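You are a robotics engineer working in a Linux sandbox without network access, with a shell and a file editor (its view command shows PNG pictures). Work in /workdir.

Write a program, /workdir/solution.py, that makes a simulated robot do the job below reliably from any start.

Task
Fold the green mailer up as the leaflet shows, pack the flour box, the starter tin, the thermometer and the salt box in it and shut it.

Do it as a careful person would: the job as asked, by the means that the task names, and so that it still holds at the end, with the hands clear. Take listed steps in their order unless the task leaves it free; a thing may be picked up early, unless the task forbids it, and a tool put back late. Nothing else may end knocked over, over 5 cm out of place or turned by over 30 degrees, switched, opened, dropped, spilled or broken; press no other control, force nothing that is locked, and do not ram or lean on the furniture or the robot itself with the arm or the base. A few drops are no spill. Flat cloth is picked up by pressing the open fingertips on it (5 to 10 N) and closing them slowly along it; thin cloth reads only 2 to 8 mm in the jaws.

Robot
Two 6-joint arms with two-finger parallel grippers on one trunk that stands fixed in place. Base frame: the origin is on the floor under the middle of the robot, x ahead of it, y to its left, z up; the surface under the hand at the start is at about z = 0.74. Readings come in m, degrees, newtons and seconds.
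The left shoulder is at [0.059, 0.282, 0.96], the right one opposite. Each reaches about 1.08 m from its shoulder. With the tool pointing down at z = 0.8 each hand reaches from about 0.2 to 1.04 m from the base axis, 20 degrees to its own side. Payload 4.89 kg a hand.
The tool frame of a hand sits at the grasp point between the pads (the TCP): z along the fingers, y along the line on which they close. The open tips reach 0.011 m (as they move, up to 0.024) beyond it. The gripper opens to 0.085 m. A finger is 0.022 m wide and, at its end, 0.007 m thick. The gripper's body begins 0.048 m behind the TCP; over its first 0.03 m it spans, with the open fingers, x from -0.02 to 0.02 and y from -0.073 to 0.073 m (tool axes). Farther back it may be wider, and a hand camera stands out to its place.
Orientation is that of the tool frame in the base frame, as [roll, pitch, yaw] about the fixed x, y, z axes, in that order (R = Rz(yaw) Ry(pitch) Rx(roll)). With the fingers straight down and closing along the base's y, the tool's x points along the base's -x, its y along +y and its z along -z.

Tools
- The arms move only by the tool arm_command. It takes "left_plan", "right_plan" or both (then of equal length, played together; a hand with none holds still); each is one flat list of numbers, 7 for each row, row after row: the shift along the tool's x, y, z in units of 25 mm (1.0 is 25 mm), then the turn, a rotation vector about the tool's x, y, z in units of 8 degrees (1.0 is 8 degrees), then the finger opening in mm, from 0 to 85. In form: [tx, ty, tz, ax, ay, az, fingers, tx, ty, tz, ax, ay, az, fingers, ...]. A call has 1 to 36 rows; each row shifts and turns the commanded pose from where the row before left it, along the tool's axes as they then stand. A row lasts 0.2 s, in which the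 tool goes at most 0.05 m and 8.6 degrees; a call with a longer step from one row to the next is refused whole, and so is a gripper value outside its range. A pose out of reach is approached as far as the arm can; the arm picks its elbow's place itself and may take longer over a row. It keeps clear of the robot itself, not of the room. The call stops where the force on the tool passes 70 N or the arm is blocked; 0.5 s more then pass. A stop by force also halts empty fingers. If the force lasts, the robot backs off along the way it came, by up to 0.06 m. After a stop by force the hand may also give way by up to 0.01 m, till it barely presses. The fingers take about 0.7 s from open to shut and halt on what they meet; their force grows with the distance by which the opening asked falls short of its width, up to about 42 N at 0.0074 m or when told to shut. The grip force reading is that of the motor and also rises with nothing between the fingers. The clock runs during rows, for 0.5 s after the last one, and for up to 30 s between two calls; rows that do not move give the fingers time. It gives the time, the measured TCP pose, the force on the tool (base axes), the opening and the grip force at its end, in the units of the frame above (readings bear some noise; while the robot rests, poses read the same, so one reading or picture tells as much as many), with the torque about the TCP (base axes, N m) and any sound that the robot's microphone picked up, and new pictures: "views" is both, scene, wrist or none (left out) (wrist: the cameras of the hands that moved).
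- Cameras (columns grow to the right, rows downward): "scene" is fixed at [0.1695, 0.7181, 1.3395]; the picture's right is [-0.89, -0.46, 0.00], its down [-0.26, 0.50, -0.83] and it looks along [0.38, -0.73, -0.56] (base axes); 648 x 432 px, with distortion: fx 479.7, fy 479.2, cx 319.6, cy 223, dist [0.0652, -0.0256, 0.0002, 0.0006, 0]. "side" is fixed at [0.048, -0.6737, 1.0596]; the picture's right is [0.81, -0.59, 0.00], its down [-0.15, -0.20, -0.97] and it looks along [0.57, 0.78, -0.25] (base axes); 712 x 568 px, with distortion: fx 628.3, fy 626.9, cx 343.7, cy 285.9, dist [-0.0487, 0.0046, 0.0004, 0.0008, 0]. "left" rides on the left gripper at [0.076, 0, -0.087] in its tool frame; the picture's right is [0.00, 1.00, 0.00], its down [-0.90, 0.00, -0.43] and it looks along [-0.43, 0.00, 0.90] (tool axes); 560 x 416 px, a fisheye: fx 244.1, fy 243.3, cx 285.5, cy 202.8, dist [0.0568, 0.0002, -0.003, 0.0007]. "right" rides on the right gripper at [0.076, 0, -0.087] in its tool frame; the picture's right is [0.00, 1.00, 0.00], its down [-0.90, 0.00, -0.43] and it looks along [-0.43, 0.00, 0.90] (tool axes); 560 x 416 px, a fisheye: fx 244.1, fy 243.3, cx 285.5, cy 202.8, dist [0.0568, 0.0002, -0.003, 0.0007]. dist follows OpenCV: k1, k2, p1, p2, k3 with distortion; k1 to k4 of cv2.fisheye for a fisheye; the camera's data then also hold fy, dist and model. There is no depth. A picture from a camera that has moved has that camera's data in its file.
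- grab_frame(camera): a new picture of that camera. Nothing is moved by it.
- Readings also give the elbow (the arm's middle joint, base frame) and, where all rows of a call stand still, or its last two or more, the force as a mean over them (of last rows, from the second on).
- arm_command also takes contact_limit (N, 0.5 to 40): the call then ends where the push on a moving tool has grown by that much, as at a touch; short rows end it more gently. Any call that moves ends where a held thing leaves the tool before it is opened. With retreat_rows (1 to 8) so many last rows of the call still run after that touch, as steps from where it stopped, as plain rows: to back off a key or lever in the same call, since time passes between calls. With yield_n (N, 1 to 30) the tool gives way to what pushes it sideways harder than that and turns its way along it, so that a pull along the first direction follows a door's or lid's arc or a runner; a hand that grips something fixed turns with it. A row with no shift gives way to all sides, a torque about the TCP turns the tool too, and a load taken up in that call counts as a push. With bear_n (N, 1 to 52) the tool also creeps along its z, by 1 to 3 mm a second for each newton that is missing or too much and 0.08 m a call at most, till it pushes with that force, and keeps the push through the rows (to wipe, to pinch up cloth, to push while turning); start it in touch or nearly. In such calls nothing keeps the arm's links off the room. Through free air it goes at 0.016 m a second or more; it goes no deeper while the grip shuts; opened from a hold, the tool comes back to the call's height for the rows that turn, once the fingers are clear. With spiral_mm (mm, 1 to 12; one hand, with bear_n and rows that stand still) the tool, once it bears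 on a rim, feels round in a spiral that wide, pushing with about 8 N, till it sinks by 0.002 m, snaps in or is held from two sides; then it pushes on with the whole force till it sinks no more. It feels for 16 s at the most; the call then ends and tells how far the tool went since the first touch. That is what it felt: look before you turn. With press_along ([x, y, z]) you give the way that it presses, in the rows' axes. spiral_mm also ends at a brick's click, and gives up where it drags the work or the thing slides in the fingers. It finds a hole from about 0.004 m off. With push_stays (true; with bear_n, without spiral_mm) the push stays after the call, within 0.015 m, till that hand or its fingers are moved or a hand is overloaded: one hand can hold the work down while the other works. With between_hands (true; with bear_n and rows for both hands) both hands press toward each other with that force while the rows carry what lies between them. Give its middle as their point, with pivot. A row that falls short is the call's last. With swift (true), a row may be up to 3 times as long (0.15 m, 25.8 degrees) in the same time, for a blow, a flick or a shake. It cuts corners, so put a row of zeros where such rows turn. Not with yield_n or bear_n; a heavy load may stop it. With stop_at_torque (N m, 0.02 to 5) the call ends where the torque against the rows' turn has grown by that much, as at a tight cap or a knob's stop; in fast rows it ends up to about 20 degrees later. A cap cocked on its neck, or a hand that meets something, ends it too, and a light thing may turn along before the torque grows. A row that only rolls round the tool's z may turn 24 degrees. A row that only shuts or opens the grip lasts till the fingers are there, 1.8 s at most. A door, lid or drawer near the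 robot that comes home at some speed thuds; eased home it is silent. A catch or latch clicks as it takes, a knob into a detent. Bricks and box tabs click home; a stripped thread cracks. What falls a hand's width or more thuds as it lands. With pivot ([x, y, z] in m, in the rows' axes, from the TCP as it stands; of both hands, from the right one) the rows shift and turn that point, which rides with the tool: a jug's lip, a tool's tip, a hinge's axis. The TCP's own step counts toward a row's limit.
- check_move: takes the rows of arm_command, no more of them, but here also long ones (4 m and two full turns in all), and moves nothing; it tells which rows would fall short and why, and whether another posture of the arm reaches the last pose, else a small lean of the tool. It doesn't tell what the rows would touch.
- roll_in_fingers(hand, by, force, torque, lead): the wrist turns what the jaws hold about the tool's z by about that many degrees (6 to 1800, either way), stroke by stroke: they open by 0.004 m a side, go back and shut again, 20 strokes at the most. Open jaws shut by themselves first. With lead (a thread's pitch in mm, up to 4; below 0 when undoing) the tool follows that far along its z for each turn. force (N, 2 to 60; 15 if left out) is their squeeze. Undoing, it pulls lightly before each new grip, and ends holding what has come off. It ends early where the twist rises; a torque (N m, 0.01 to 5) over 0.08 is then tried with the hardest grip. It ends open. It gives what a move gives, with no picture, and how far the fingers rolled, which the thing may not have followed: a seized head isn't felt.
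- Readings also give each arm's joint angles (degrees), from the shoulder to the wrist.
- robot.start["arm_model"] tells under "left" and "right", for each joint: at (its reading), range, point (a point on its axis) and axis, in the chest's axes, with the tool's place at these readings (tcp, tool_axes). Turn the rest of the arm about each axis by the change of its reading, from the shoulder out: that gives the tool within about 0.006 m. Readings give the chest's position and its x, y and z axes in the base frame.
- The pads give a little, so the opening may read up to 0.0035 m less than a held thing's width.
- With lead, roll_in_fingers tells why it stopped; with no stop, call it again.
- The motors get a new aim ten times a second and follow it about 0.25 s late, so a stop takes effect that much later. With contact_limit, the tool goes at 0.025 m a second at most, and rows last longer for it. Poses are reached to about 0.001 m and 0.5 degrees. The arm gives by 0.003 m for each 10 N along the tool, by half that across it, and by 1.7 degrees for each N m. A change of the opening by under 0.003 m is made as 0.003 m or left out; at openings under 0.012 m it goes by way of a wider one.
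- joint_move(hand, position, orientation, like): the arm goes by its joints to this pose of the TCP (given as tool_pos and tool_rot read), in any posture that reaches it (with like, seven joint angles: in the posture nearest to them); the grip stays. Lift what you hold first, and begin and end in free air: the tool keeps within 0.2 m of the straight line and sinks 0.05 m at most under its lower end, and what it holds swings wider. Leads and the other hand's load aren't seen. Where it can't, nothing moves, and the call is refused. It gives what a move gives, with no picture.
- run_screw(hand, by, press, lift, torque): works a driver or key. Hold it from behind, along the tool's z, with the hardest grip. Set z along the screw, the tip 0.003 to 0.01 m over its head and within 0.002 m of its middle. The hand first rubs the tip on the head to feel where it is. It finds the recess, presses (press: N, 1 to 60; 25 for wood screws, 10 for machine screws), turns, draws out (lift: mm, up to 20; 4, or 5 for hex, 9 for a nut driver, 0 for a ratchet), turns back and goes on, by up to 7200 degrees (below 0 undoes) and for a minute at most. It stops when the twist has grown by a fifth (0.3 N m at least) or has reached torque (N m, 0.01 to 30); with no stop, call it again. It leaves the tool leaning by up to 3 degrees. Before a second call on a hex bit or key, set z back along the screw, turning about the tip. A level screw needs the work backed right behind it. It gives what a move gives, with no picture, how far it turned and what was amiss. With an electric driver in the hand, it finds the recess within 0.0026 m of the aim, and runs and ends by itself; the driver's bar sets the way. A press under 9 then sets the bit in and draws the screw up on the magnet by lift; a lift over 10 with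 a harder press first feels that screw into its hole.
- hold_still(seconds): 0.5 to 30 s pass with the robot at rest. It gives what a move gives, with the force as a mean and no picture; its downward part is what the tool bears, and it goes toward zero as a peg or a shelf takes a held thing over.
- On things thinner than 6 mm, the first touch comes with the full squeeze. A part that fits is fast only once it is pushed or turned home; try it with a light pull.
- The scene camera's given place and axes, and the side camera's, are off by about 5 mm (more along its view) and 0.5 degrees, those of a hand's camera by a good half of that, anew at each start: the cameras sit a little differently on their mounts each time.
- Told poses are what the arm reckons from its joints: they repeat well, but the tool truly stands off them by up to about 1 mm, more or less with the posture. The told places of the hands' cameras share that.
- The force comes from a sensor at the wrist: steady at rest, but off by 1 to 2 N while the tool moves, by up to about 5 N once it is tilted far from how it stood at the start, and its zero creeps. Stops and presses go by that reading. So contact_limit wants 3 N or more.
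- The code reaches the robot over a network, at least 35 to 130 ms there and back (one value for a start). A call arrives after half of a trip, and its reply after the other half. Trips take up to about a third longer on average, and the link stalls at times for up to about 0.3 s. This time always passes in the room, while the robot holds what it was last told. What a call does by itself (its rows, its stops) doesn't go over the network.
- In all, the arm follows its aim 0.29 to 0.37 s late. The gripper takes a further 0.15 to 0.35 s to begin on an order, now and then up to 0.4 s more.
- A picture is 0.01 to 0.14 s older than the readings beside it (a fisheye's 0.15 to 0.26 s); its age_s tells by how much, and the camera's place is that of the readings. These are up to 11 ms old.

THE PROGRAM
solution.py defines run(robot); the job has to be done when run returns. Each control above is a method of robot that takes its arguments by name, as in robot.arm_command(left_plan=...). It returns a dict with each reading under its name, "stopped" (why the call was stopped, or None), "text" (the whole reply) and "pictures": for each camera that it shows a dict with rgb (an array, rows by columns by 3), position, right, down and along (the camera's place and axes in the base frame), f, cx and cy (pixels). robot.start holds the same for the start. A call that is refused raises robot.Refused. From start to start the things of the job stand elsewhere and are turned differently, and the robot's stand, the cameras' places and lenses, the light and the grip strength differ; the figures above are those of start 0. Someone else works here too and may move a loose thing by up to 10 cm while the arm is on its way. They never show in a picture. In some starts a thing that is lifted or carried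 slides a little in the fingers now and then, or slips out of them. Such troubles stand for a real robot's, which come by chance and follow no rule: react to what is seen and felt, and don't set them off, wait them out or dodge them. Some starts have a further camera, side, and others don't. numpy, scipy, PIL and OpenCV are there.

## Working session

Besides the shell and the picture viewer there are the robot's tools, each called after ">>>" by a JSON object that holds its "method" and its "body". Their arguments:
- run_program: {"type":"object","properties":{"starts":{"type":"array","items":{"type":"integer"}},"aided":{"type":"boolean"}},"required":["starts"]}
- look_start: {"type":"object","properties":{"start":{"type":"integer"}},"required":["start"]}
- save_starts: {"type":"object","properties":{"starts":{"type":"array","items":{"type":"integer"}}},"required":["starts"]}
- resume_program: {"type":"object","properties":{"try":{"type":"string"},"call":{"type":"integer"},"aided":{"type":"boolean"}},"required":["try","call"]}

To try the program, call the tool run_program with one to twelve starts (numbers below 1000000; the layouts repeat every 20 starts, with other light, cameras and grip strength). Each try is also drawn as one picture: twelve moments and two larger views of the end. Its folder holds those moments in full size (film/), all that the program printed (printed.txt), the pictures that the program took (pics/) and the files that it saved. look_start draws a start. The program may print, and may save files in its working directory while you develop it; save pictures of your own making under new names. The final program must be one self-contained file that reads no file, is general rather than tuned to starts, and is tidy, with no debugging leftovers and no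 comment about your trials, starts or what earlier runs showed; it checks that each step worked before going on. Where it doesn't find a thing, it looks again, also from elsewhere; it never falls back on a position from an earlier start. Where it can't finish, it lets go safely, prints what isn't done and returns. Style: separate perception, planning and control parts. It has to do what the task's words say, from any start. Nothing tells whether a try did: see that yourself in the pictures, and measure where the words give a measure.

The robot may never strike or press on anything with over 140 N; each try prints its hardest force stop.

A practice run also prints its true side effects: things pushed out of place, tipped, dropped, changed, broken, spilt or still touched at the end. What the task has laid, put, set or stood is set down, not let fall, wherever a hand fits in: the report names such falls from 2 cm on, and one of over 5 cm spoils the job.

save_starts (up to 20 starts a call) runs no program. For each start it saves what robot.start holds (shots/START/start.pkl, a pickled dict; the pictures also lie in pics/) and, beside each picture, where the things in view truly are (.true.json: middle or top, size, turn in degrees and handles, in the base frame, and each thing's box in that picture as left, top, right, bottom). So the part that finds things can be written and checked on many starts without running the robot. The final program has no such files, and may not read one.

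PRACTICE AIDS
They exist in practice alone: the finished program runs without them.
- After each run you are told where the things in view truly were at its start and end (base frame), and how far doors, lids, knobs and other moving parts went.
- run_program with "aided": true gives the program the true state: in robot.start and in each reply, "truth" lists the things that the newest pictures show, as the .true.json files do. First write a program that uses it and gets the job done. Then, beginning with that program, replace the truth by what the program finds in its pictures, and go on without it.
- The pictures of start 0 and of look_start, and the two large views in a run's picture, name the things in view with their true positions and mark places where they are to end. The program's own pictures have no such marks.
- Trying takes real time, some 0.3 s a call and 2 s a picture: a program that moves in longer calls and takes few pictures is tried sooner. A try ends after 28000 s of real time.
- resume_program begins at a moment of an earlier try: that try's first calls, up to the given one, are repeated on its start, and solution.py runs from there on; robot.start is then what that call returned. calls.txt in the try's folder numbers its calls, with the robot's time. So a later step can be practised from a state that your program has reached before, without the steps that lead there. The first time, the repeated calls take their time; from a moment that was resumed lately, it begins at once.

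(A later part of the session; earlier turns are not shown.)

```bash
cd /workdir && ls runs | tail -20 && ls runs/031_start8 old && cat runs/031_start8/printed.txt | cut -c1-220
```

```text
017_start8
018_start8
019_start13
020_start13
021_start8
022_start8
023_start8
024_start8
025_start8
026_start8
027_start8
028_start8
029_start8
030_start8
031_start8
032_start8
033_start8
034_start8
035_start8
036_start8
old:
base.py
core1.py
e1.py
e2.py
e3.py
e4.py
e5.py
e6.py
steps1.py

runs/031_start8:
calls.txt
film
film.png
pics
printed.txt
solution.py
[2] t242 start: F=90 B=91 L=1.2 rfe=-42 lt=93 | d [601.3  65. ] -8.1 z 0.742 tilt 1
[8] t250 free: lbe=90 rfe=-42 lo=90 lt=93 li=86 | d [-0.2 -0.4] 0.1 z 0.741 tilt 0
  pinch l p [-54.3  47.2  55. ] err [-0.  -0.6  0.5] F [0.7 1.5 2.1] g 2.8
[12] t257 pinched: F=90 B=91 L=1.1 lbe=90 rfe=-42 lo=90 lt=93 li=86 | d [-0.4 -0. ] 0.2 z 0.742 tilt 0
  back r p [ 30.7 -85.7  46.9] err [-0.4 -0.1  0.3] F [-0.5 -4.4  3. ] g 0.0
[15] t265 over: F=90 B=91 lbe=90 rbe=157 lo=90 lt=93 li=86 | d [0.8 1.8] 0.7 z 0.742 tilt 0
[18] t269 back ear: F=90 B=91 L=1.1 lbe=90 lo=90 lt=93 li=86 | d [0.1 0.5] -0.3 z 0.742 tilt 0
  front r p [-27.8 -79.5  49.7] err [-0.3 -0.1  0.6] F [ 0.7 -2.8  1.9] g 0.0
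[21] t277 over: F=90 lbe=90 rfe=152 rbe=81 lo=90 lt=93 li=86 | d [0.2 0.9] -0.2 z 0.741 tilt 0
[24] t281 front ear: F=90 B=91 L=1.1 lbe=90 rfe=78 lo=90 lt=93 li=86 | d [0.  0.8] -0.3 z 0.741 tilt 0
  rolled l p [-53.5  62.2  64.5] err [ 0.8 -0.2  0.4] F [0.  1.2 3.1] g 2.8
[27] t283 rolled: F=90 B=91 L=1.1 lbe=90 lo=90 lt=93 li=86 | d [0.2 3.1] -0.2 z 0.764 tilt 14
  down l p [-54.   47.6  55.5] err [ 0.3 -0.2  1. ] F [0.4 1.4 3.2] g 2.8
[31] t286 down: F=90 B=91 lbe=90 rfe=79 lo=90 lt=93 li=86 ro=16 rt=8.9 ri=7.6 | d [ 0.  -0.1] -0.1 z 0.743 tilt 1
  90 r p [ -11.6 -117.4  130.3] err [-0.5 -0.5  0.8] F [ 0.4 -1.   1.3] g 41.6
[34] t290 90: F=90 lbe=90 rfe=89 lo=90 lt=93 li=86 ro=89 rt=6.3 ri=5.6 | d [0.3 0.7] -0.2 z 0.742 tilt 0
  flat r p [-11.6 -74.2  85.8] err [-0.5 -0.1  0.9] F [0.6 0.5 3.1] g 42.0
[37] t292 flat: F=90 rfe=89 rbe=89 lo=90 lt=93 li=86 ro=89 rt=79 ri=12 | d [0.5 1.1] 0.1 z 0.741 tilt 0
  45 r p [-11.5 -75.7  51.3] err [-0.4 -0.2  1. ] F [0.6 0.7 3.8] g 42.0
[40] t295 45: F=90 rfe=89 rbe=89 lo=90 lt=93 li=86 ro=88 rt=98 ri=38 | d [0.2 1. ] 0.1 z 0.741 tilt 0
  18 r p [-11.9 -84.8  44.2] err [-0.5  2.7  2. ] F [-0.4  6.9  5.3] g 22.4
[43] t298 18: F=90 rfe=89 rbe=89 lo=90 lt=93 li=86 ro=89 rt=94 ri=67 | d [ 0.  -1.1] -0.0 z 0.741 tilt 0
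  shut r p [-12.1 -89.   45.3] err [-0.6  1.3  3. ] F [0.  3.3 8.3] g 14.8
[46] t300 shut: F=90 rfe=89 rbe=89 lo=90 lt=93 li=86 ro=89 rt=73 ri=100 | d [ 0.  -1.1] -0.0 z 0.741 tilt 0
  -8 r p [-11.7 -90.1  39.2] err [-0.3  0.1  4.9] F [-1.5 -0.5 12.2] g 9.2
[49] t303 -8: F=90 lbe=90 rfe=90 rbe=90 lo=90 lt=93 li=86 ro=90 rt=72 ri=108 | d [ 0.1 -0. ] -0.0 z 0.741 tilt 0
[50] NOTE ['heard: click, click']
  -18 r p [-11.4 -90.   35. ] err [-0.   0.3 10.7] F [-1.2 -1.6 24.3] g 9.2
[52] t304 -18: F=90 lbe=90 rfe=90 rbe=90 lo=90 lt=93 li=86 ro=90 rt=81 ri=100 | d [ 0.1 -0. ] -0.0 z 0.742 tilt 0
[56] t308 hooked: F=90 rfe=90 rbe=90 lo=90 lt=93 li=86 ro=90 rt=81 ri=98 | d [-0.   0.9] -0.0 z 0.742 tilt 0
  top r p [  7.2 -88.7  85.9] err [-0.3  1.3 11.4] F [-2.  -0.8 26. ] g 0.0
[61] t314 side: F=90 B=89 L=1.0 lbe=90 lo=90 lt=93 li=86 rt=88 | d [-0.1  0.5] -0.1 z 0.742 tilt 0
[66] t320 end: lbe=90 rfe=90 lo=90 lt=93 li=86 ro=90 rt=88 ri=91 | d [0.  0.6] -0.0 z 0.741 tilt 0
```

```bash
cd /workdir && for r in 022 026 027 028; do echo == $r; cat runs/${r}_start8/printed.txt | cut -c1-200; done
```

```text
== 022
[2] t0 start:  | d [596.2  69.6] -4.1 z 0.741 tilt 0
  dz 0.15
  hold dz=-0.5 l p [ 6.  -0.4 16.4] err [ 1.9 -0.2 12.7] F [-5.8  1.6 33.8] g 85.6
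  edge e=-6.9 N=11.2 r p [-122.7   -1.5   22.6] err [-3.6 -0.1  0.8] F [-11.2  -0.8   3.9] g 50.4
  handover r p [-121.9    3.8   25.6] err [-3.4 -0.3 -0.8] F [-9.2  0.5 -0.8] g 50.0
  40mm r p [-112.    -0.1   43.5] err [-1.9 -0.1 -0.5] F [-5.3  1.1  0.3] g 50.4
  top r p [-86.8  -0.1  58.9] err [-1.  -0.1  0.1] F [-4.7 -1.   1.3] g 50.4
[24] t37 front1:  | d [0.2 0.4] 0.1 z 0.742 tilt 0
  dz 0.29
  hold dz=-0.4 r p [ -2.5 -34.9  15.8] err [ 1.8  0.3 12.8] F [ 0.2 -1.7 27.7] g 85.6
  edge e=-3.8 N=3.4 l p [240.2  90.4  25.8] err [0.3 1.6 0.8] F [1.1 2.9 1.2] g 16.4
  handover l p [225.2  89.6  28.6] err [-0.   1.6  0.4] F [ 0.1  2.6 -0.1] g 16.4
  40mm l p [232.4  94.5  46.1] err [0.5 0.4 0.9] F [0.5 1.8 1.9] g 16.4
  top l p [ 34.6  92.3 171.5] err [-0.4  0.2 -0.3] F [1.  1.7 2.8] g 16.4
[40] t68 up: F=34 B=0 | d [ 0.1 -0.2] 0.0 z 0.741 tilt 0
[47] t80 lid:  | d [-0.6 -1. ] 0.0 z 0.741 tilt 0
== 026
[2] t37 start:  | d [596.3  70. ] -4.0 z 0.742 tilt 0
  flat r p [-49.4 -30.4  22.3] err [-0.8 -0.4  3. ] F [-3.1 -1.9  8.8] g 86.0
[5] t44 seesaw: F=19 B=-0.0 | d [-3.5 -0.4] 0.0 z 0.759 tilt 19
  under l p [233.1  81.   57.2] err [ 1.1  2.4 -0.3] F [4.8 5.6 4.2] g 0.0
[7] t46 under: F=19 B=0.4 L=0.4 | d [-3.1 -2.3] -1.0 z 0.76 tilt 19
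  top l p [ -0.8  73.8 248.8] err [ 1.1 -0.7 -1.4] F [1.3 2.  2.8] g 0.0
  top r p [-48.4 -30.5  22.9] err [ 0.2 -0.5  3.6] F [-1.6 -1.9  8.7] g 86.0
[10] t50 top: F=21 B=80 L=8.7 T=2.7 ro=2.4 | d [-2. -3.] -1.8 z 0.761 tilt 21
[16] t60 lid:  | d [-0.7 -4.1] -1.9 z 0.741 tilt 0
== 027
[2] t60 start:  | d [595.3  66. ] -5.9 z 0.741 tilt 0
  press r p [  -0.6 -183.2   19.1] err [ 1.  -0.2  8.8] F [-2.6  0.4 27.1] g 78.8
[6] t71 ready: L=0.5 | d [-0.   0.2] 0.0 z 0.742 tilt 0
  116 l p [-17.6  15.1 204.4] err [0.3 0.5 0.1] F [1.7 0.4 2. ] g 0.0
[8] t75 116: B=110 L=7.6 T=1.9 | d [-0.1  0. ] -0.0 z 0.743 tilt 1
  128 l p [35.7  5.6 66.1] err [0.5 0.6 0.1] F [ 1.2 -0.7  4.1] g 0.0
[10] t78 128: B=126 L=1.4 | d [-0.1  0. ] -0.0 z 0.742 tilt 0
  140 l p [24.9  5.6 60.2] err [0.1 0.6 0.3] F [ 4.1 -1.8  4.2] g 0.0
[13] t81 over: B=138 L=1.3 lbe=-4.2 rbe=-4.2 | d [-0.4  0.3] -0.1 z 0.742 tilt 0
  148 l p [20.2  5.6 57.2] err [1.5 0.6 2.4] F [ 5.1 -0.4  8. ] g 0.0
[16] t84 over: F=26 B=142 L=1.2 rbe=-12 | d [-1.  0.] 0.1 z 0.741 tilt 0
  156 l p [16.9  5.6 53.7] err [2.5 0.5 5.1] F [ 7.  0. 13.] g 0.0
[19] t86 over: F=26 B=147 L=1.2 lbe=-25 rbe=-25 | d [-1.  0.] 0.1 z 0.741 tilt 0
  164 l p [14.7  5.7 50.1] err [3.4 0.7 8.4] F [ 6.   0.1 19.6] g 0.0
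[22] t89 over: F=26 B=152 L=1.2 lbe=-41 rbe=-41 | d [-1.3  0. ] 0.2 z 0.741 tilt 0
  172 l p [11.3  5.7 42.7] err [2.1 0.7 8.3] F [ 3.   0.  19.8] g 0.0
[25] t92 over: F=26 B=162 L=1.2 lbe=-75 rbe=-75 | d [-1.3  0. ] 0.2 z 0.741 tilt 0
[29] t99 back: F=26 B=95 rbe=-37 | d [-1.3  0. ] 0.2 z 0.742 tilt 0
  132 l p [-37.4 -15.8  63.1] err [-1.7  0.   0.5] F [-4.  -0.1  0.8] g 0.0
[32] t107 132: F=127 B=95 L=1.0 rbe=-37 | d [ 4.4 -0.5] -1.2 z 0.742 tilt 0
  140 l p [-30.6 -15.7  58.8] err [-1.1  0.1  0.8] F [-2.6 -0.1  2.7] g 0.0
[35] t110 over: F=136 B=95 L=1.0 rbe=-37 | d [ 4.4 -0.5] -1.2 z 0.742 tilt 0
  148 l p [-25.1 -15.8  55.1] err [-1.2  0.1  2.6] F [-4.2  1.3  6. ] g 0.0
[38] t113 over: F=142 B=95 L=1.0 lfe=-10 rfe=-10 rbe=-37 | d [ 5.7 -0.4] -1.3 z 0.741 tilt 0
  156 l p [-21.2 -16.   50.7] err [-1.5 -0.1  4.8] F [-6.1 -0.1 10.5] g 0.0
[41] t115 over: F=147 B=94 L=1.0 lfe=-24 rfe=-24 rbe=-37 | d [ 6.7 -0.8] -1.9 z 0.741 tilt 0
  164 l p [-17.5 -16.2  46.2] err [-0.8 -0.3  7.7] F [-6.8  0.3 15.4] g 0.0
[44] t118 over: F=153 B=94 L=1.0 lfe=-42 rfe=-42 rbe=-37 | d [ 8.1 -0.7] -2.2 z 0.741 tilt 0
  172 l p [-14.2 -16.3  39.9] err [ 1.1 -0.5  6.5] F [ 0.9 -1.2 13. ] g 0.0
[47] t121 over: F=161 B=94 L=1.0 lfe=-71 rfe=-71 rbe=-37 | d [ 8.1 -0.7] -2.2 z 0.741 tilt 0
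[52] t142 front2: F=97 L=1.0 lfe=-42 rfe=-42 rbe=-37 | d [ 8.1 -0.7] -2.2 z 0.742 tilt 0
[54] t145 ready: lbe=-85 rfe=-42 rbe=-37 | d [ 7.8 -0.9] -2.1 z 0.742 tilt 0
  back l p [30.9 90.2 46. ] err [ 0.3  0.2 -1.1] F [0.3 2.5 2.4] g 0.0
[58] t151 over: B=89 lfe=-42 lbe=-42 rfe=-42 | d [ 7.6 -0.8] -2.1 z 0.742 tilt 0
[62] t155 back ear: rfe=-42 rbe=-37 | d [ 7.8 -0.9] -2.1 z 0.742 tilt 0
[64] t158 ready: F=97 lfe=-42 rfe=-42 rbe=-37 | d [ 7.8 -1.1] -2.0 z 0.742 tilt 0
  front l p [-30.9  83.2  52.8] err [ 0.7 -0.5 -0.7] F [1.5 1.3 1.6] g 0.0
[68] t164 over: F=81 lfe=164 rfe=-42 rbe=-37 | d [ 7.6 -1.8] -1.9 z 0.742 tilt 0
[72] t168 front ear: lfe=90 rfe=-42 rbe=-37 | d [ 7.9 -1.7] -2.1 z 0.742 tilt 0
== 028
[2] t142 start: F=97 L=1.0 lfe=-42 rfe=-42 rbe=-37 | d [603.3  64.5] -8.1 z 0.742 tilt 0
OFF right [-2.2 -0.4 -9.5] [ 0.5 -1.8  1.8]
[7] t148 free: lfe=-42 rfe=-42 | d [-0.3 -0.2] 0.1 z 0.742 tilt 0
  pinch r p [-53.6 -47.8  53.9] err [ 0.7  0.1 -0.6] F [ 0.8 -1.8  2.5] g 2.8
[11] t155 pinched: F=90 B=93 L=1.0 lfe=-42 rfe=-42 rbe=-37 | d [-0.7  0.1] -0.1 z 0.742 tilt 0
  back l p [30.5 86.7 46.6] err [-0.6  1.2 -0. ] F [-0.5  3.5  3.5] g 0.0
[14] t164 over: F=90 B=82 lfe=-42 lbe=146 rfe=-42 | d [ 0.7 -1.4] -0.7 z 0.742 tilt 0
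[17] t168 back ear: F=90 B=80 lbe=75 rfe=-42 | d [-0.1 -0.1] 0.1 z 0.742 tilt 0
  front l p [-29.4  80.2  49.8] err [-1.9  0.7  0.7] F [1.3 2.1 1.1] g 0.0
[20] t177 over: F=90 B=80 lfe=152 lbe=75 rfe=-42 | d [-0.4 -0.8] 0.0 z 0.742 tilt 0
[23] t180 front ear: F=90 B=80 lfe=78 rfe=-42 rbe=-36 | d [-0.3 -0. ] 0.0 z 0.742 tilt 0
  rolled r p [-54.  -62.3  64.6] err [0.3 0.1 0.5] F [ 0.9 -2.   5. ] g 2.8
[26] t183 rolled: F=92 B=82 L=0.9 rfe=-43 rbe=-35 ro=11 | d [-0.7 -3.6] -0.0 z 0.766 tilt 13
  down r p [-54.2 -48.6  54.6] err [ 0.1 -0.8  0.1] F [ 0.1 -1.7  3. ] g 2.8
[30] t185 down: F=90 B=82 lfe=79 lbe=75 rfe=-42 lo=17 lt=7.8 li=6.6 | d [-1.1 -0.3] 0.1 z 0.742 tilt 1
  90 l p [-13.1 118.1 129.9] err [-1.9  1.3  0.4] F [0.1 0.9 0.7] g 41.6
[33] t189 90: F=90 B=80 lfe=89 lbe=89 rfe=-42 lo=88 lt=7.9 li=7.1 | d [-1.  -0.5] 0.0 z 0.742 tilt 0
  flat l p [-13.3  74.5  86.2] err [-2.1  0.4  1.3] F [-0.7 -0.3  3. ] g 42.0
[36] t192 flat: F=90 L=0.9 lfe=90 lbe=90 rfe=-42 lo=90 lt=63 li=29 | d [-1.  -0.6] -0.0 z 0.742 tilt 0
  45 l p [-12.9  76.1  51.1] err [-1.8  0.6  0.8] F [ 0.4 -0.5  1.8] g 42.0
[39] t194 45: F=90 B=82 lfe=90 lbe=90 rfe=-42 lo=90 lt=67 li=72 | d [-1.3 -0.3] 0.0 z 0.742 tilt 0
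  18 l p [-13.8  88.1  43.1] err [-2.4  0.6  0.9] F [ 0.6 -1.5  1.4] g 18.4
[42] t197 18: F=90 B=82 lfe=89 lbe=89 rfe=-42 lo=89 lt=69 li=102 | d [-1.3 -0.1] 0.0 z 0.742 tilt 0
  shut l p [-13.7  90.9  42.8] err [-2.2  0.6  0.5] F [-0.1 -3.3  0.2] g 9.2
[45] t199 shut: F=90 B=82 lfe=90 lbe=90 rfe=-42 lo=90 lt=69 li=111 | d [-1.2  0.7] 0.1 z 0.742 tilt 0
[49] t202 side: F=90 B=82 lfe=86 rfe=-42 lo=50 lt=39 li=60 | d [-1.3  0.1] 0.0 z 0.742 tilt 0
[54] t210 end: lfe=86 rfe=-42 lo=50 lt=39 li=60 | d [-1.3 -0. ] 0.1 z 0.741 tilt 0
```

```bash
cd /workdir && for r in 029 030 032 033 034 036; do echo == $r; sed -n '/^def main/,$p' runs/${r}_start8/solution.py | cut -c1-220;  cat runs/${r}_start8/printed.txt | cut -c1-170; done; sed -n '/^def main/,$p' runs/031_start8/solution.py
```

```text
== 029
def main(b):
    b.grip={'left':0,'right':0}
    b.see('start',frame=True)
    A='left'; P=b.aim(A)
    for d in (3,6,9,12,15,18,21):
        b.go({A:up(P,-d)},step=2); b.brief(A,str(d)); b.see('',('scene',))
        if b.force(A)[2]>48: break
    p,R,_=b.aim(A); b.go({A:[(p,R,35)]*4}); b.go({A:back_off((p,R,35),110)}); b.see('side')
[2] t199 start: F=90 B=82 lfe=90 lbe=90 rfe=-42 lo=90 lt=69 li=111 | d [601.2  65.4] -8.0 z 0.742 tilt 0
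  3 l p [-12.3  90.   42.1] err [ 0.2 -0.1  2.2] F [-0.7 -2.8  4.4] g 9.2
[4] t201 : F=90 B=82 lfe=90 lbe=90 rfe=-42 lo=90 lt=69 li=111 | d [0.2 0. ] 0.2 z 0.742 tilt 0
  6 l p [-12.1  89.9  42.1] err [ 0.4 -0.1  5.2] F [-3.7 -4.1 12.6] g 9.2
[6] t202 : F=90 B=82 lfe=90 lbe=90 rfe=-42 lo=90 lt=69 li=111 | d [ 0.3 -0.4] 0.2 z 0.742 tilt 0
  9 l p [-12.1  89.9  42. ] err [ 0.4 -0.1  8.1] F [-3.3 -2.3 17.8] g 9.2
[8] t203 : F=90 B=82 lfe=90 lbe=90 rfe=-42 lo=90 lt=70 li=111 | d [ 0.2 -0.2] 0.1 z 0.742 tilt 0
  12 l p [-11.8  89.8  41.1] err [ 0.7 -0.2 10.2] F [-4.9 -1.8 22.8] g 9.2
[10] t204 : F=90 B=82 lfe=90 lbe=90 rfe=-42 lo=90 lt=70 li=110 | d [ 0.1 -0.4] 0.1 z 0.742 tilt 0
  15 l p [-11.1  90.   37.8] err [ 1.4 -0.   9.9] F [-3.7 -1.6 23.1] g 9.2
[12] t205 : F=90 B=82 lfe=90 lbe=90 rfe=-42 lo=90 lt=72 li=108 | d [ 0.1 -0.4] 0.1 z 0.742 tilt 0
  18 l p [-11.   89.6  34.9] err [ 1.6 -0.4 10. ] F [-3.6 -1.7 22.9] g 9.2
[14] t206 : F=90 B=82 lfe=90 lbe=90 rfe=-42 lo=90 lt=73 li=107 | d [ 0.1 -0.6] -0.0 z 0.742 tilt 0
  21 l p [-10.1  89.9  31.7] err [ 2.4 -0.2  9.8] F [-0.1 -2.  22. ] g 9.2
[16] t208 : F=90 B=82 lfe=90 lbe=90 rfe=-42 lo=90 lt=75 li=105 | d [ 0.1 -0.6] -0.0 z 0.742 tilt 0
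OFF left [ 2.  -0.7  9.9] [0.2 0.  0.3]
[20] t212 side: F=90 B=82 lfe=90 lbe=90 rfe=-42 lo=90 lt=74 li=105 | d [-0.3 -0.8] 0.0 z 0.742 tilt 0
== 030
def main(b):
    b.grip={'left':35,'right':0}
    b.see('start',frame=True); b.cmd['left']=b.world('left')
    A='left'; s=1
    R=att(0,-8); P=at(V(0,90,61),R,0,x=11)
    b.go({A:[up(P,50)]+[up(P,30)]*4+[up(P,8)]})
    for d in (0,4,8,12,16):
        b.go({A:up(P,-d)},step=2); b.brief(A,str(d)); b.see('',('scene',)); print(b.last.get('sound'))
    b.go({A:up(P,40)}); b.see('off')
    print(b.last['text'][-300:], list(b.last))
    Q=lambda a:behind(['lid','left wing'],{'back':a},(150,95),att(0,10,45),0)
    b.go({A:[shifted(up(P,60),0,100),shifted(Q(70),0,90),Q(70)]})
    for a in (86,92,98):
        b.go({A:Q(a)},step=4); b.brief(A,str(a)); b.see('',('scene',))
    b.go({A:[Q(70),shifted(Q(70),0,90)]}); b.see('off')
    b.go({A:[shifted(up(P,60),0,100),up(P,40),up(P,8)]})
    for d in (0,4,8,12):
        b.go({A:up(P,-d)},step=2); b.brief(A,str(d)); b.see('',('scene',))
    b.go({A:up(P,80)}); b.see('off')
[2] t212 start: F=90 B=82 lfe=90 lbe=90 rfe=-42 lo=90 lt=74 li=105 | d [600.8  64.6] -8.0 z 0.742 tilt 0
  0 l p [ 7.8 90.1 87.4] err [0.3 0.1 0.9] F [-1.6  0.2  3.9] g 0.0
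[5] t216 : F=90 L=0.8 lfe=90 lbe=90 rfe=-42 lo=90 lt=74 li=105 | d [0.4 0.1] 0.0 z 0.742 tilt 0
None
  4 l p [ 8.1 90.  86.8] err [ 0.5 -0.   4.3] F [-2.4  0.3 10.9] g 0.0
[7] t217 : F=90 L=0.8 lfe=90 lbe=90 rfe=-42 lo=90 lt=78 li=101 | d [ 0.4 -0.2] -0.0 z 0.742 tilt 0
None
[8] NOTE ['heard: click, click']
  8 l p [ 8.1 89.8 86.4] err [ 0.6 -0.2  7.9] F [-2.1  0.6 16.7] g 0.0
[9] t218 : F=90 L=0.7 lfe=90 lbe=90 rfe=-42 lo=90 lt=80 li=99 | d [ 0.4 -0.2] -0.0 z 0.742 tilt 0
None
  12 l p [ 8.  89.3 85.6] err [ 0.4 -0.7 11.1] F [-3.4 -0.7 25.9] g 0.0
[11] t219 : F=90 L=0.7 lfe=90 lbe=90 rfe=-42 lo=90 lt=88 li=92 | d [ 0.4 -0.2] -0.0 z 0.742 tilt 0
None
  16 l p [ 8.1 89.2 85.1] err [ 0.5 -0.8 14.6] F [-5.3 -0.6 33.8] g 0.0
[13] t220 : F=90 L=0.7 lfe=90 lbe=90 rfe=-42 lo=90 lt=94 li=86 | d [ 0.4 -0.2] -0.0 z 0.742 tilt 0
None
[16] t221 off: F=90 L=0.7 lfe=90 lbe=90 rfe=-42 lo=90 lt=93 li=86 | d [0.1 0. ] 0.0 z 0.742 tilt 0
0028
right_gripper_force: 17.2
right_joint angles: [20.6, 35.5, 0.0, 113.1, 165.1, 62.3, -57.2]
right_elbow: [0.2879, -0.3271, 1.3059]
left joints allow a turn about the tool's z of: [180.0, -170.0]
chest position: [0.0, 0.0001, 0.9597]
chest axes: [[1.0, 0.0, 0.0], [0.0, 1.0, 0.0], [0.0, 0.0, 1.0]] ['stopped', 'text', 'time_s', 'left_tool_pos', 'left_tool_rot', 'left_contact_force', 'left_ft_torque', 'l
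  86 l p [ 80.8 112.4 111.6] err [ 0.1  0.4 -1. ] F [0.4 1.9 2.7] g 0.0
[19] t228 : F=90 B=88 L=0.7 lbe=90 rfe=-42 lo=90 lt=93 li=86 | d [0. 0.] 0.0 z 0.742 tilt 0
  92 l p [ 68.9 112.4 113.1] err [ 0.9  0.4 -1.3] F [1.6 2.3 2.5] g 0.0
[21] t229 : F=90 B=90 L=0.8 lbe=90 rfe=-42 lo=90 lt=93 li=86 | d [-0.2 -0. ] 0.2 z 0.742 tilt 0
  98 l p [ 59.  112.9 113.9] err [ 1.2  0.9 -1. ] F [3.1 2.9 3.8] g 0.0
[23] t230 : F=91 B=91 L=5.3 lbe=90 rfe=-42 lo=90 lt=93 li=86 lw=5.8 | d [-1.1  0.5] 0.7 z 0.743 tilt 1
[26] t232 off: F=91 B=91 L=1.0 lfe=90 rfe=-42 rbe=-35 | d [-0.1  0.2] 0.1 z 0.743 tilt 1
  0 l p [ 7.9 91.  86.1] err [ 0.4  1.  -0.4] F [-0.2  2.3  2.6] g 0.0
[29] t237 : F=90 L=1.5 lfe=90 lbe=90 rfe=-42 lo=90 lt=93 li=86 | d [ 0.7 -0.7] -0.2 z 0.742 tilt 0
  4 l p [ 7.9 90.6 85.6] err [0.3 0.6 3.1] F [-1.5  2.5  9.4] g 0.0
[31] t238 : F=90 L=1.4 lfe=90 lbe=90 rfe=-42 lo=90 lt=93 li=86 | d [ 0.6 -1.3] -0.7 z 0.742 tilt 0
  8 l p [ 7.8 90.3 85.4] err [0.3 0.3 6.9] F [-1.5  2.9 18.2] g 0.0
[33] t239 : F=90 L=1.4 lfe=90 lbe=90 rfe=-42 lo=90 lt=93 li=86 | d [ 0.6 -1.3] -0.7 z 0.741 tilt 0
  12 l p [ 7.9 90.1 85.3] err [ 0.4  0.1 10.8] F [-6.   3.  27.8] g 0.0
[35] t240 : F=90 L=1.4 lfe=90 lbe=90 rfe=-42 lo=90 lt=93 li=86 | d [ 0.5 -1.1] -0.8 z 0.741 tilt 0
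[38] t242 off: F=90 B=91 L=1.2 rfe=-42 lt=93 | d [0.4 0.5] -0.1 z 0.743 tilt 1
== 032
def main(b):
    b.grip={'left':36,'right':0}
    b.see('start',frame=True)
    for s in (-1,1):
        pinch(b,s); wing(b,s); unpinch(b,s); park(b)
    b.see('wings',frame=True)
    shut(b,1)
[2] t321 start: lbe=90 rfe=90 lo=90 lt=93 li=86 ro=90 rt=88 ri=91 | d [600.7  65.3] -7.8 z 0.741 tilt 0
  pinch l p [-54.   47.6  55. ] err [ 0.3 -0.3  0.5] F [0.5 1.4 2. ] g 2.8
[6] t327 pinched: F=90 B=89 L=1.0 lbe=90 rfe=90 lo=90 lt=93 li=86 ri=91 | d [-0.1 -0.1] -0.1 z 0.742 tilt 0
  wing r p [ 22.9 -78.2 129.9] err [ 0.1 -0.7 -1.2] F [ 0.1 -5.1  3.3] g 0.0
[10] t334 over: F=90 L=-1.5 lbe=90 rbe=90 lo=90 lt=93 li=86 rt=88 ri=91 rw=136 | d [1.2 1. ] 0.9 z 0.742 tilt 0
[14] t338 wing: F=90 B=90 L=-0.7 lbe=90 rfe=90 lo=90 lt=93 li=86 rw=70 | d [-0.   0.2] -0.0 z 0.741 tilt 0
  pinch r p [-54.6 -48.2  54.1] err [-0.3 -0.4 -0.4] F [-0.2 -1.6  2.8] g 2.8
[21] t351 pinched: F=90 B=90 L=-0.5 rfe=90 rbe=90 li=86 ro=90 rt=88 ri=91 rw=70 | d [-1.7 -0.9] -0.1 z 0.742 tilt 0
  wing l p [ 22.8  77.7 131.8] err [0.  0.1 0.7] F [-0.9  4.3  2.1] g 0.0
[25] t359 over: F=90 L=-1.3 rfe=90 rbe=90 lt=93 li=86 ro=90 rt=88 ri=91 lw=138 | d [ 0.8 -1.3] -0.9 z 0.742 tilt 0
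[29] t362 wing: F=90 B=90 L=-0.8 rfe=90 rbe=90 ro=90 rt=88 ri=91 lw=71 rw=69 | d [-0.5 -0.1] -0.1 z 0.742 tilt 0
[34] t369 wings: rfe=90 rbe=90 lo=90 lt=93 li=86 ro=90 rt=88 ri=91 lw=71 rw=63 | d [ 0.2 -1.9] 0.5 z 0.741 tilt 0
  press r p [ -18.3 -106.8   76.7] err [ 0.3 -0.2  7.7] F [-1.8 -1.6 19.3] g 44.8
[38] left-the-tool at row 8
  34 l p [ 19.1  15.6 197. ] err [ 0.9  0.6 -0.6] F [ 2.4 -0.5  2.5] g 86.0
[41] t383 34: F=90 L=25 T=12 rfe=90 rbe=90 ro=90 rt=95 ri=86 lw=68 rw=68 | d [-7.  10.5] 7.4 z 0.742 tilt 1
  82 l p [-48.9  15.1 122.2] err [ 3.7  0.1 12.9] F [ 2.8  1.2 26.4] g 85.6
[44] t386 82: F=90 L=27 T=49 rfe=90 rbe=90 ro=90 rt=96 ri=85 lw=64 rw=64 | d [-22.5  19. ] 12.2 z 0.741 tilt 0
  fold l p [-40.3  15.7  96.2] err [ 2.5  0.7 21.8] F [ 0.8  4.8 52.4] g 86.8
[47] t389 fold: F=90 B=91 L=28 T=94 rfe=90 rbe=90 ro=89 rt=96 ri=84 rw=62 | d [-36.1  15.8] 9.4 z 0.741 tilt 0
  edge l p [-38.9  15.7  97.7] err [-2.4  0.7 16.8] F [-15.7   7.5  38.4] g 86.8
[50] t391 edge: F=90 B=91 L=27 T=92 rfe=90 rbe=90 ro=90 rt=95 ri=85 rw=61 | d [-36.   15.6] 9.3 z 0.742 tilt 1
  lift l p [-29.5  15.2 102. ] err [-0.2  0.2  3.1] F [-3.7  0.2  9.6] g 82.8
[53] t393 lift: F=90 L=27 T=82 rfe=90 rbe=90 ro=90 rt=95 ri=85 lw=61 rw=61 | d [-19.6  14.3] 7.4 z 0.742 tilt 0
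  in l p [-15.1  15.3 103.6] err [0.1 0.3 6.7] F [-5.7  0.7 15.9] g 74.0
[56] t396 in: F=90 B=91 L=27 T=82 rfe=90 rbe=90 ro=90 rt=95 ri=85 rw=60 | d [-12.7  14.8] 6.3 z 0.742 tilt 0
  closed l p [-36.   14.8 104. ] err [ 4.5 -0.2  9.6] F [ 7.6  1.8 23.3] g 71.6
[59] t399 closed: F=90 B=91 L=27 T=80 rfe=90 rbe=90 ro=90 rt=96 ri=85 rw=56 | d [-31.4  14.6] 4.5 z 0.742 tilt 0
[60] left-the-tool at row 3
[63] t402 free: B=91 L=16 T=64 rfe=90 rbe=90 ro=90 rt=95 ri=85 lw=57 rw=56 | d [-43.5  12.1] 0.5 z 0.741 tilt 0
  home l p [-40.7  14.4 102.3] err [ 1.4 -0.6 24. ] F [-11.    5.6  57.9] g 72.0
[66] t404 home: F=90 B=91 L=27 T=90 rfe=90 rbe=90 ro=90 rt=95 ri=85 rw=56 | d [-42.8  12. ] 0.7 z 0.744 tilt 3
[69] t406 off: B=91 L=11 T=113 rfe=90 rbe=90 ro=90 rt=95 ri=85 lw=56 rw=56 | d [-62.1  13. ] -0.5 z 0.798 tilt 1
[74] t412 end: F=90 B=91 L=11 T=114 lbe=90 lt=95 li=85 rt=95 lw=56 rw=60 | d [-25.9 209.7] 89.6 z 0.83 tilt 9
== 033
def main(b):
    b.grip={'left':36,'right':0}
    b.see('start',frame=True)
    pack(b)
    for s in (-1,1):
        pinch(b,s); wing(b,s,175); unpinch(b,s); park(b)
    b.see('wings',frame=True)
    shut(b,1)
[2] t321 start: lbe=90 rbe=90 lo=90 lt=93 li=86 ro=90 rt=88 ri=91 | d [600.7  65.3] -7.8 z 0.741 tilt 0
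[4] t321 look: lbe=90 rbe=90 lo=90 lt=93 li=86 ro=90 rt=88 ri=91 | d [0. 0.] 0.0 z 0.741 tilt 0
  grip l p [ -3.6 312.5  27.3] err [ 0.1 -0.7  0. ] F [-0.1 -0.  -0.4] g 46.0
  weight [-0.6 -0.4 -0.7] 20.5
  dz [ 0.8 -0.8  3. ] [-0.5 -0.3 -0.8]
[15] t338 look: lbe=90 rbe=90 lo=90 lt=93 li=86 ro=90 rt=88 ri=91 | d [0.3 0. ] -0.2 z 0.741 tilt 0
  grip l p [115.1 305.   26.3] err [ 0.2  0.1 -0.2] F [0.1 0.2 0.1] g 50.8
  weight [-0.3 -0.  -1. ] 20.1
[21] stopped in row 1 (left hand): the held thing left the tool; the commanded pose is now the measured one
  dz [-0.3  0.1 -2.9] [-0.4 -0.4 -0.1]
[27] t358 look: L=1.0 rbe=90 lo=90 lt=94 ro=90 rt=88 ri=91 | d [ -8.2 -40.8] -3.2 z 0.741 tilt 0
  grip r p [  46.8 -303.6   26.9] err [-0.1  0.3 -0.1] F [-0.  -0.6  1.8] g 48.0
  weight [-0.1 -0.  -1. ] 20.9
  dz [ 0.1  1.  13.6] [-0.2 -0.1  5.6]
[38] t375 look: F=90 B=90 L=0.3 lfe=90 lbe=90 lo=90 lt=94 li=85 | d [-35.3 119.8] 4.8 z 0.741 tilt 0
  grip r p [ 212.8 -287.1   33. ] err [-1.5 -2.4  4.7] F [-0.1 -0.6  1.7] g 38.0
  weight [ 0.5  0.6 -0.8] 20.6
  dz [ 0.4 -1.1  1.6] [0.7 0.2 1.9]
[49] t393 packed: F=90 B=90 L=0.3 lfe=90 lbe=90 lo=90 lt=94 li=85 | d [-35.3 119.8] 4.8 z 0.741 tilt 0
flour box [ 3.3 32.4 11. ] -3.0 0
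starter tin [16.3 70.2 29. ] -178.0 86
thermometer [  20.3 -153.9    8. ] -99.0 0
salt box [  25.4 -155.7   25. ] 172.0 0
  pinch l p [-54.1  47.5  54.7] err [ 0.2 -0.3  0.2] F [0.7 1.5 1.5] g 2.8
[53] t399 pinched: F=90 B=90 L=0.3 lbe=90 lo=90 lt=94 li=85 rt=88 ri=91 | d [-0.5 -0. ] -0.1 z 0.742 tilt 0
  wing r p [ 38.9 -64.4 129.9] err [-0.5 -0.4  0.2] F [-0.9 -4.6  3.8] g 0.0
[57] t407 over: F=90 L=-3.8 lbe=90 rbe=90 lo=90 lt=94 li=85 rt=88 rw=166 | d [1.5 1. ] 1.2 z 0.742 tilt 0
[61] t411 wing: F=90 B=89 L=-1.2 lbe=90 lo=90 lt=94 li=85 ri=91 rw=87 | d [0.5 0. ] 0.1 z 0.742 tilt 0
  pinch r p [-55.  -47.3  55.2] err [-0.7  0.5  0.7] F [ 0.2 -2.3  2.3] g 2.8
[68] t425 pinched: F=90 B=89 L=-1.3 rbe=90 lt=94 li=85 ro=90 rt=88 ri=91 rw=87 | d [-1.6 -0.7] -0.0 z 0.742 tilt 0
  wing l p [ 39.2  64.3 130.2] err [-0.2  0.3  0.5] F [-1.1  3.5  2.3] g 0.0
[72] t432 over: F=90 L=-4.2 lbe=90 rbe=90 lt=94 ro=90 rt=88 ri=91 lw=168 | d [ 1.2 -1.5] -0.8 z 0.742 tilt 0
[76] t437 wing: F=90 B=89 L=-1.4 rbe=90 li=85 ro=90 rt=88 ri=91 lw=88 rw=87 | d [0.2 0. ] 0.2 z 0.742 tilt 0
[81] t443 wings: lo=90 lt=94 li=85 ro=90 rt=88 ri=91 lw=88 rw=84 | d [ 2.2 -1.1] 1.3 z 0.741 tilt 0
er_force: 4.3
right_joint angles: [27.8, 37.1, 0.0, 97.1, 144.9, 71.5, -58.8]
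right_elbow: [0.284, -0.294, 1.2991]
right joints allow a turn about the tool's z of: [230.0, -110.0]
chest position: [-0.0002, -0.0001, 0.9599]
chest axes: [[1.0, 0.0, 0.0005], [0.0, 1.0, 0.0001], [-0.0005, -0.0001, 1.0]]
  bear r p [ -16.9 -105.5   78.8] err [0. 0. 0.] F [-2.5 -3.5 24.2] g 44.8
  34 l p [ 17.8  15.4 199.4] err [-0.4  0.4  1.8] F [ 1.9 -0.   1.8] g 85.6
      hold [-1.6 -4.1 23.7]
[87] t456 34: F=90 B=91 L=29 T=11 rbe=90 ro=90 rt=88 ri=91 lw=88 rw=85 | d [0.2 0.3] 0.8 z 0.741 tilt 0
[88] stopped in row 8 (right hand): the held thing left the tool; the commanded pose is now the measured one
  82 l p [-54.8  15.6 112.9] err [-2.3  0.6  3.6] F [-9.9  1.9 13. ] g 85.6
      hold [-2.4 -1.9 23.2]
[91] t461 82: F=90 L=51 T=9.4 rbe=89 lt=94 ro=90 rt=95 ri=86 lw=88 rw=88 | d [-5.2  5.3] 5.8 z 0.741 tilt 0
FAIL force
[93] t461 fail: F=90 L=51 T=9.4 rbe=89 lt=94 ro=90 rt=95 ri=86 lw=88 rw=88 | d [-5.2  5.3] 5.8 z 0.741 tilt 0
== 034
def main(b):
    b.grip={'left':36,'right':0}
    b.see('start',frame=True)
    pack(b)
    for s in (-1,1):
        pinch(b,s); wing(b,s,175); unpinch(b,s); park(b)
    b.see('wings',frame=True)
    shut(b,1)
[2] t321 start: lbe=90 rbe=90 lo=90 lt=93 li=86 ro=90 rt=88 ri=91 | d [600.7  65.3] -7.8 z 0.741 tilt 0
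[4] t321 look: lbe=90 rbe=90 lo=90 lt=93 li=86 ro=90 rt=88 ri=91 | d [0. 0.] 0.0 z 0.741 tilt 0
  grip l p [ -3.6 312.5  27.3] err [ 0.1 -0.7  0. ] F [-0.1 -0.  -0.4] g 46.0
  weight [-0.6 -0.4 -0.7] 20.5
  dz [ 0.7 -0.2 -0.3] [0.2 0.4 0.3]
[15] t339 look: lbe=90 lo=90 lt=93 li=86 ro=90 rt=88 ri=91 | d [0. 0.] 0.0 z 0.741 tilt 0
  grip l p [115.9 304.6  27.1] err [ 1.  -0.3  0.6] F [-0.   0.3  0.1] g 50.8
  weight [-0.3  0.1 -1.1] 21.2
  dz [ 0.7 -1.   0. ] [-0.4  0.  -1. ]
[26] t357 look: lbe=90 lo=90 lt=93 li=86 ro=90 rt=88 ri=91 | d [0. 0.] 0.0 z 0.741 tilt 0
  grip r p [  46.9 -304.3   26.7] err [-0.  -0.4 -0.3] F [-0.1 -0.5  1.9] g 48.0
  weight [ 0.3  0.1 -1.1] 22.0
  dz [0.6 0.3 2.7] [ 0.7 -0.   0.8]
[37] t375 look: lbe=90 rbe=90 lo=90 lt=93 li=86 ro=90 rt=88 ri=91 | d [0. 0.] 0.0 z 0.741 tilt 0
  grip r p [ 214.5 -284.6   29.7] err [0.3 0.1 1.4] F [ 0.  -0.1  1.6] g 38.0
[40] stopped in row 3 (right hand): the held thing left the tool; the commanded pose is now the measured one
  weight [ 0.5 -0.6 -0.5] 0.1
  dz [ 0.6 -0.  -2.9] [ 0.4 -0.2  2. ]
[49] t395 packed: lbe=90 rbe=90 lo=90 lt=93 li=86 ro=90 rt=88 ri=91 | d [0. 0.] 0.0 z 0.741 tilt 0
flour box [ 0.8 33.1 11. ] -8.0 0
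starter tin [-0.7 36.9 29. ] -108.0 0
thermometer [ -0.2 -32.7  11. ] -98.0 0
salt box [ 218.5 -280.2    8. ] -149.0 0
  pinch l p [-54.7  47.2  53.8] err [-0.4 -0.7 -0.7] F [0.8 1.4 1.8] g 2.8
[53] t401 pinched: F=90 B=89 L=1.0 lbe=90 lo=90 lt=93 li=86 rt=88 ri=91 | d [-0.9 -0.2] -0.2 z 0.742 tilt 0
  wing r p [ 38.7 -64.5 129.7] err [-0.7 -0.4  0. ] F [-0.9 -4.2  4.1] g 0.0
[58] t422 over: F=90 L=-3.7 lbe=90 rbe=90 lo=90 lt=93 li=86 rt=88 rw=166 | d [1.  0.9] 1.1 z 0.742 tilt 0
[62] t426 wing: F=90 B=89 L=-1.4 lbe=90 lo=90 lt=93 li=86 ri=91 rw=100 | d [0. 0.] 0.0 z 0.742 tilt 0
  pinch r p [-54.8 -47.9  55. ] err [-0.5 -0.1  0.5] F [ 0.3 -1.6  4.6] g 2.8
[69] t439 pinched: F=90 B=89 L=-1.1 rbe=90 lt=93 li=86 ro=90 rt=88 ri=91 rw=100 | d [-1.9 -0.2] -0.0 z 0.741 tilt 0
  wing l p [ 38.4  63.7 130. ] err [-1.  -0.4  0.3] F [-1.   3.5  2.1] g 0.0
[74] t460 over: F=90 L=-4.0 lbe=90 rbe=90 lt=93 ro=90 rt=88 ri=91 lw=168 | d [ 0.7 -1. ] -0.8 z 0.742 tilt 0
[78] t464 wing: F=90 B=89 L=-1.4 rbe=90 li=86 ro=90 rt=88 ri=91 lw=101 rw=100 | d [-0.1  0.2] 0.1 z 0.742 tilt 0
[83] t471 wings: lbe=90 rbe=90 lo=90 lt=93 li=86 ro=90 rt=88 ri=91 lw=101 rw=97 | d [ 2.4 -0.9] 1.2 z 0.741 tilt 0
t_gripper_force: 5.2
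right_joint angles: [17.1, 30.1, 0.0, 109.4, 148.1, 70.9, -64.5]
right_elbow: [0.2619, -0.3508, 1.3281]
right joints allow a turn about the tool's z of: [240.0, -110.0]
chest position: [-0.0002, -0.0, 0.9599]
chest axes: [[1.0, 0.0, 0.0005], [0.0, 1.0, 0.0], [-0.0005, 0.0, 1.0]]
  bear r p [ -17.1 -106.    78.7] err [0. 0. 0.] F [-2.7 -1.9 24.6] g 44.8
  34 l p [ 26.9  15.3 185.9] err [-1.2  0.3  1.4] F [ 1.9 -0.4  0.1] g 84.8
      hold [-1.4 -2.3 23.7]
[89] t483 34: F=90 B=91 L=32 T=3.1 rbe=90 ro=90 rt=88 ri=91 lw=101 rw=97 | d [-0.3  0.1] 0.1 z 0.741 tilt 0
  46 l p [  3.7  15.3 173.8] err [-1.   0.3  1.6] F [1.6 0.6 0.7] g 85.2
      hold [-1.2 -2.6 23.7]
[92] t485 46: F=90 B=91 L=44 T=3.1 rbe=90 ro=90 rt=88 ri=91 lw=101 rw=97 | d [-0.3  0.1] 0.1 z 0.741 tilt 0
  58 l p [-16.9  14.9 157.1] err [-1.7 -0.1  1.5] F [0.2 0.9 0.5] g 84.8
      hold [-1.5 -2.7 23.9]
[95] t486 58: F=90 L=56 T=3.1 rbe=90 lt=93 ro=90 rt=88 ri=91 lw=101 rw=97 | d [ 0. -0.] 0.0 z 0.741 tilt 0
  70 l p [-37.2  14.9 138.1] err [-0.8 -0.1  1.1] F [-0.6  0.7  0.1] g 85.2
      hold [-1.5 -2.5 24. ]
[98] t488 70: F=90 L=68 T=3.0 rbe=90 lt=93 ro=90 rt=88 ri=91 lw=101 rw=97 | d [ 0. -0.] 0.0 z 0.741 tilt 0
  82 l p [-51.2  15.1 109.9] err [-0.6  0.1  0.7] F [0.5 1.1 0.5] g 84.8
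      hold [-1.7 -2.6 24.3]
[101] t489 82: F=90 L=80 T=2.9 rbe=90 lt=93 ro=90 rt=88 ri=91 lw=101 rw=97 | d [ 0. -0.] 0.0 z 0.741 tilt 0
  fold l p [-46.4  15.   74.9] err [-3.6 -0.   0.5] F [-8.   3.   1.7] g 85.6
      hold [ 0.1 -3.5 23. ]
[104] t492 fold: F=91 L=86 T=51 rbe=90 lt=93 ro=90 rt=88 ri=91 lw=101 rw=97 | d [2.5 0.2] -1.0 z 0.741 tilt 0
  edge l p [-39.3  14.6  81.8] err [-2.8 -0.4  0.9] F [-4.8  1.3  0.4] g 85.2
      hold [ 0.  -3.7 23.2]
[107] t494 edge: F=91 L=87 T=42 rbe=90 lt=93 ro=90 rt=88 ri=91 lw=101 rw=97 | d [ 3.4 -0.1] -1.2 z 0.741 tilt 0
  lift l p [-30.3  14.9  99.7] err [-1.  -0.1  0.8] F [-1.3  0.5 -0.3] g 80.4
      hold [ 0.4 -4.3 25.5]
[110] t496 lift: F=91 L=83 T=27 rbe=90 lt=92 ro=90 rt=88 ri=91 lw=101 rw=97 | d [ 3.7 -0.1] -1.3 z 0.741 tilt 0
  in l p [-15.5  15.   97.6] err [-0.3 -0.   0.7] F [-1.3  0.9  0.1] g 70.4
      hold [ 0.5 -4.1 25.3]
[113] t498 in: F=91 L=87 T=24 rbe=90 lt=92 ro=90 rt=88 ri=91 lw=101 rw=97 | d [ 3.7 -0.1] -1.3 z 0.741 tilt 0
  closed l p [-41.2  14.8  94.9] err [-0.7 -0.2  0.5] F [0.1 1.  0.6] g 34.4
      hold [ 0.5 -4.4 25.5]
[116] t500 closed: F=91 L=86 T=24 rbe=90 lt=92 ro=90 rt=88 ri=91 lw=101 rw=97 | d [ 3.7 -0.1] -1.3 z 0.741 tilt 0
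  free l p [-41.8  14.6 119.6] err [ 0.2 -0.4  0.3] F [-0.1  0.2 -0.1] g 34.8
      hold [ 0.7 -4.1 24.4]
[119] t502 free: F=91 L=70 T=24 rbe=90 lt=92 ro=90 rt=88 ri=91 lw=101 rw=97 | d [ 3.7 -0.1] -1.3 z 0.741 tilt 0
  home l p [-42.5  14.9  84.9] err [0. 0. 0.] F [-0.2  1.2  1.6] g 34.8
      hold [ 0.7 -4.1 25.6]
[122] t504 home: F=91 L=87 T=27 rbe=90 lt=92 ro=90 rt=88 ri=91 lw=101 rw=97 | d [3.7 0.2] -1.2 z 0.741 tilt 0
[125] t506 off: F=91 B=91 L=53 T=24 rbe=90 ro=90 rt=88 ri=91 lw=101 rw=97 | d [3.6 0.2] -1.3 z 0.741 tilt 0
[126] stopped in row 3 (right hand): the held thing left the tool; the commanded pose is now the measured one
[131] t514 end: lbe=90 rbe=90 lo=90 lt=92 li=87 ro=90 rt=88 ri=91 lw=101 rw=97 | d [3.3 0.4] -1.4 z 0.741 tilt 0
== 036
def main(b):
    b.grip={'left':0,'right':36}
    b.see('start',frame=True)
    shut(b,1)
[2] t473 start: lbe=90 rbe=90 lo=90 lt=93 li=86 ro=90 rt=88 ri=91 lw=102 rw=96 | d [599.   64.7] -6.9 z 0.741 tilt 0
  bear r p [ -16.  -106.1   78.3] err [0. 0. 0.] F [-3.  -1.9 31.5] g 44.8
  86 l p [-96.8   8.8  91.6] err [-0.3  0.8 -1.5] F [-0.3 -0.   1.2] g 30.4
[7] t487 86: F=90 L=85 T=3.0 rbe=90 lt=93 ro=90 rt=88 ri=91 lw=102 rw=96 | d [0.  0.3] 0.0 z 0.741 tilt 0
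  past l p [-100.5    9.    40.4] err [-1.5  1.  -1.4] F [-2.   0.1  1.8] g 30.4
[9] t489 past: F=91 L=86 T=47 rbe=90 li=87 ro=90 rt=88 ri=91 lw=102 rw=96 | d [0.  0.3] 0.0 z 0.741 tilt 0
  plough l p [-90.2   9.2  64.3] err [-2.2  1.2 -2.5] F [-4.1  1.7  0.5] g 30.4
[11] t491 plough: F=91 L=75 T=64 rbe=90 lt=93 ro=90 rt=88 ri=91 lw=102 rw=96 | d [0.4 0.3] -0.1 z 0.741 tilt 0
  plough2 l p [-54.2   8.   90. ] err [-1.2  0.  -0.8] F [-2.1  0.7  0.1] g 30.4
[13] t494 plough2: F=91 L=49 T=109 rbe=90 lt=93 ro=90 rt=88 ri=91 lw=102 rw=96 | d [0.8 0.3] -0.2 z 0.741 tilt 0
  free l p [-104.4    8.2  164.3] err [-1.4  0.2 -1.5] F [ 0.1  0.1 -0.9] g 30.4
[15] t497 free: F=91 B=89 L=49 T=55 rbe=90 ro=90 rt=88 ri=91 lw=102 rw=96 | d [0.6 0.2] -0.2 z 0.741 tilt 0
  76 l p [-78.1   8.7 110.5] err [-1.7  0.7 -1.6] F [-2.7  0.8  0.5] g 30.4
[17] t501 76: F=91 L=54 T=82 rbe=90 lt=93 ro=90 rt=88 ri=91 lw=102 rw=96 | d [0.8 0.3] -0.2 z 0.741 tilt 0
  111 l p [-55.4   8.4 108.2] err [-1.9  0.4 -0.7] F [-4.2  1.1  0.5] g 30.4
[19] t503 111: F=91 L=50 T=113 rbe=90 lt=93 ro=90 rt=88 ri=91 lw=102 rw=96 | d [1.  0.4] 0.0 z 0.741 tilt 0
  in l p [-60.    8.4  84. ] err [-1.7  0.4 -1.7] F [-2.3  0.6  0.4] g 30.4
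[21] t505 in: F=91 L=66 T=111 rbe=90 lt=93 ro=90 rt=88 ri=91 lw=102 rw=96 | d [1.4 0.4] -0.1 z 0.741 tilt 0
  free l p [-30.6   8.3 139.8] err [-1.3  0.3 -1.7] F [-0.4  0.5 -0.8] g 30.4
[23] t507 free: F=90 L=66 T=102 rbe=90 lt=93 ro=90 rt=88 ri=91 lw=102 rw=96 | d [1.4 0.4] -0.1 z 0.741 tilt 0
  home l p [-30.1   8.6  82.6] err [-0.8  0.6  0.1] F [-2.5  1.   4.3] g 30.8
[25] t509 home: F=90 L=92 T=88 rbe=90 lt=92 ro=90 rt=88 ri=91 lw=102 rw=96 | d [1.4 0.7] -0.2 z 0.741 tilt 0
[29] t522 off: F=90 B=91 L=92 T=88 rbe=90 lt=92 ro=90 rt=88 ri=91 rw=96 | d [1.6 0.6] -0.3 z 0.741 tilt 0
[30] stopped in row 3 (right hand): the held thing left the tool; the commanded pose is now the measured one
[35] t530 end: lbe=90 rbe=90 lo=90 lt=92 li=87 ro=90 rt=88 ri=91 lw=102 rw=96 | d [0.7 2.8] -0.4 z 0.741 tilt 0
[38] t551 later: lbe=90 rbe=90 lo=90 lt=92 li=87 ro=90 rt=88 ri=91 lw=102 rw=96 | d [0.7 2.8] -0.4 z 0.741 tilt 0
def main(b):
    b.grip={'left':0,'right':0}
    b.see('start',frame=True); b.sync()
    unpinch(b,1); park(b); b.see('free',frame=True)
    pinch(b,-1); ears(b,-1); side(b,-1)
    unpinch(b,-1); park(b); b.see('end',frame=True)
```

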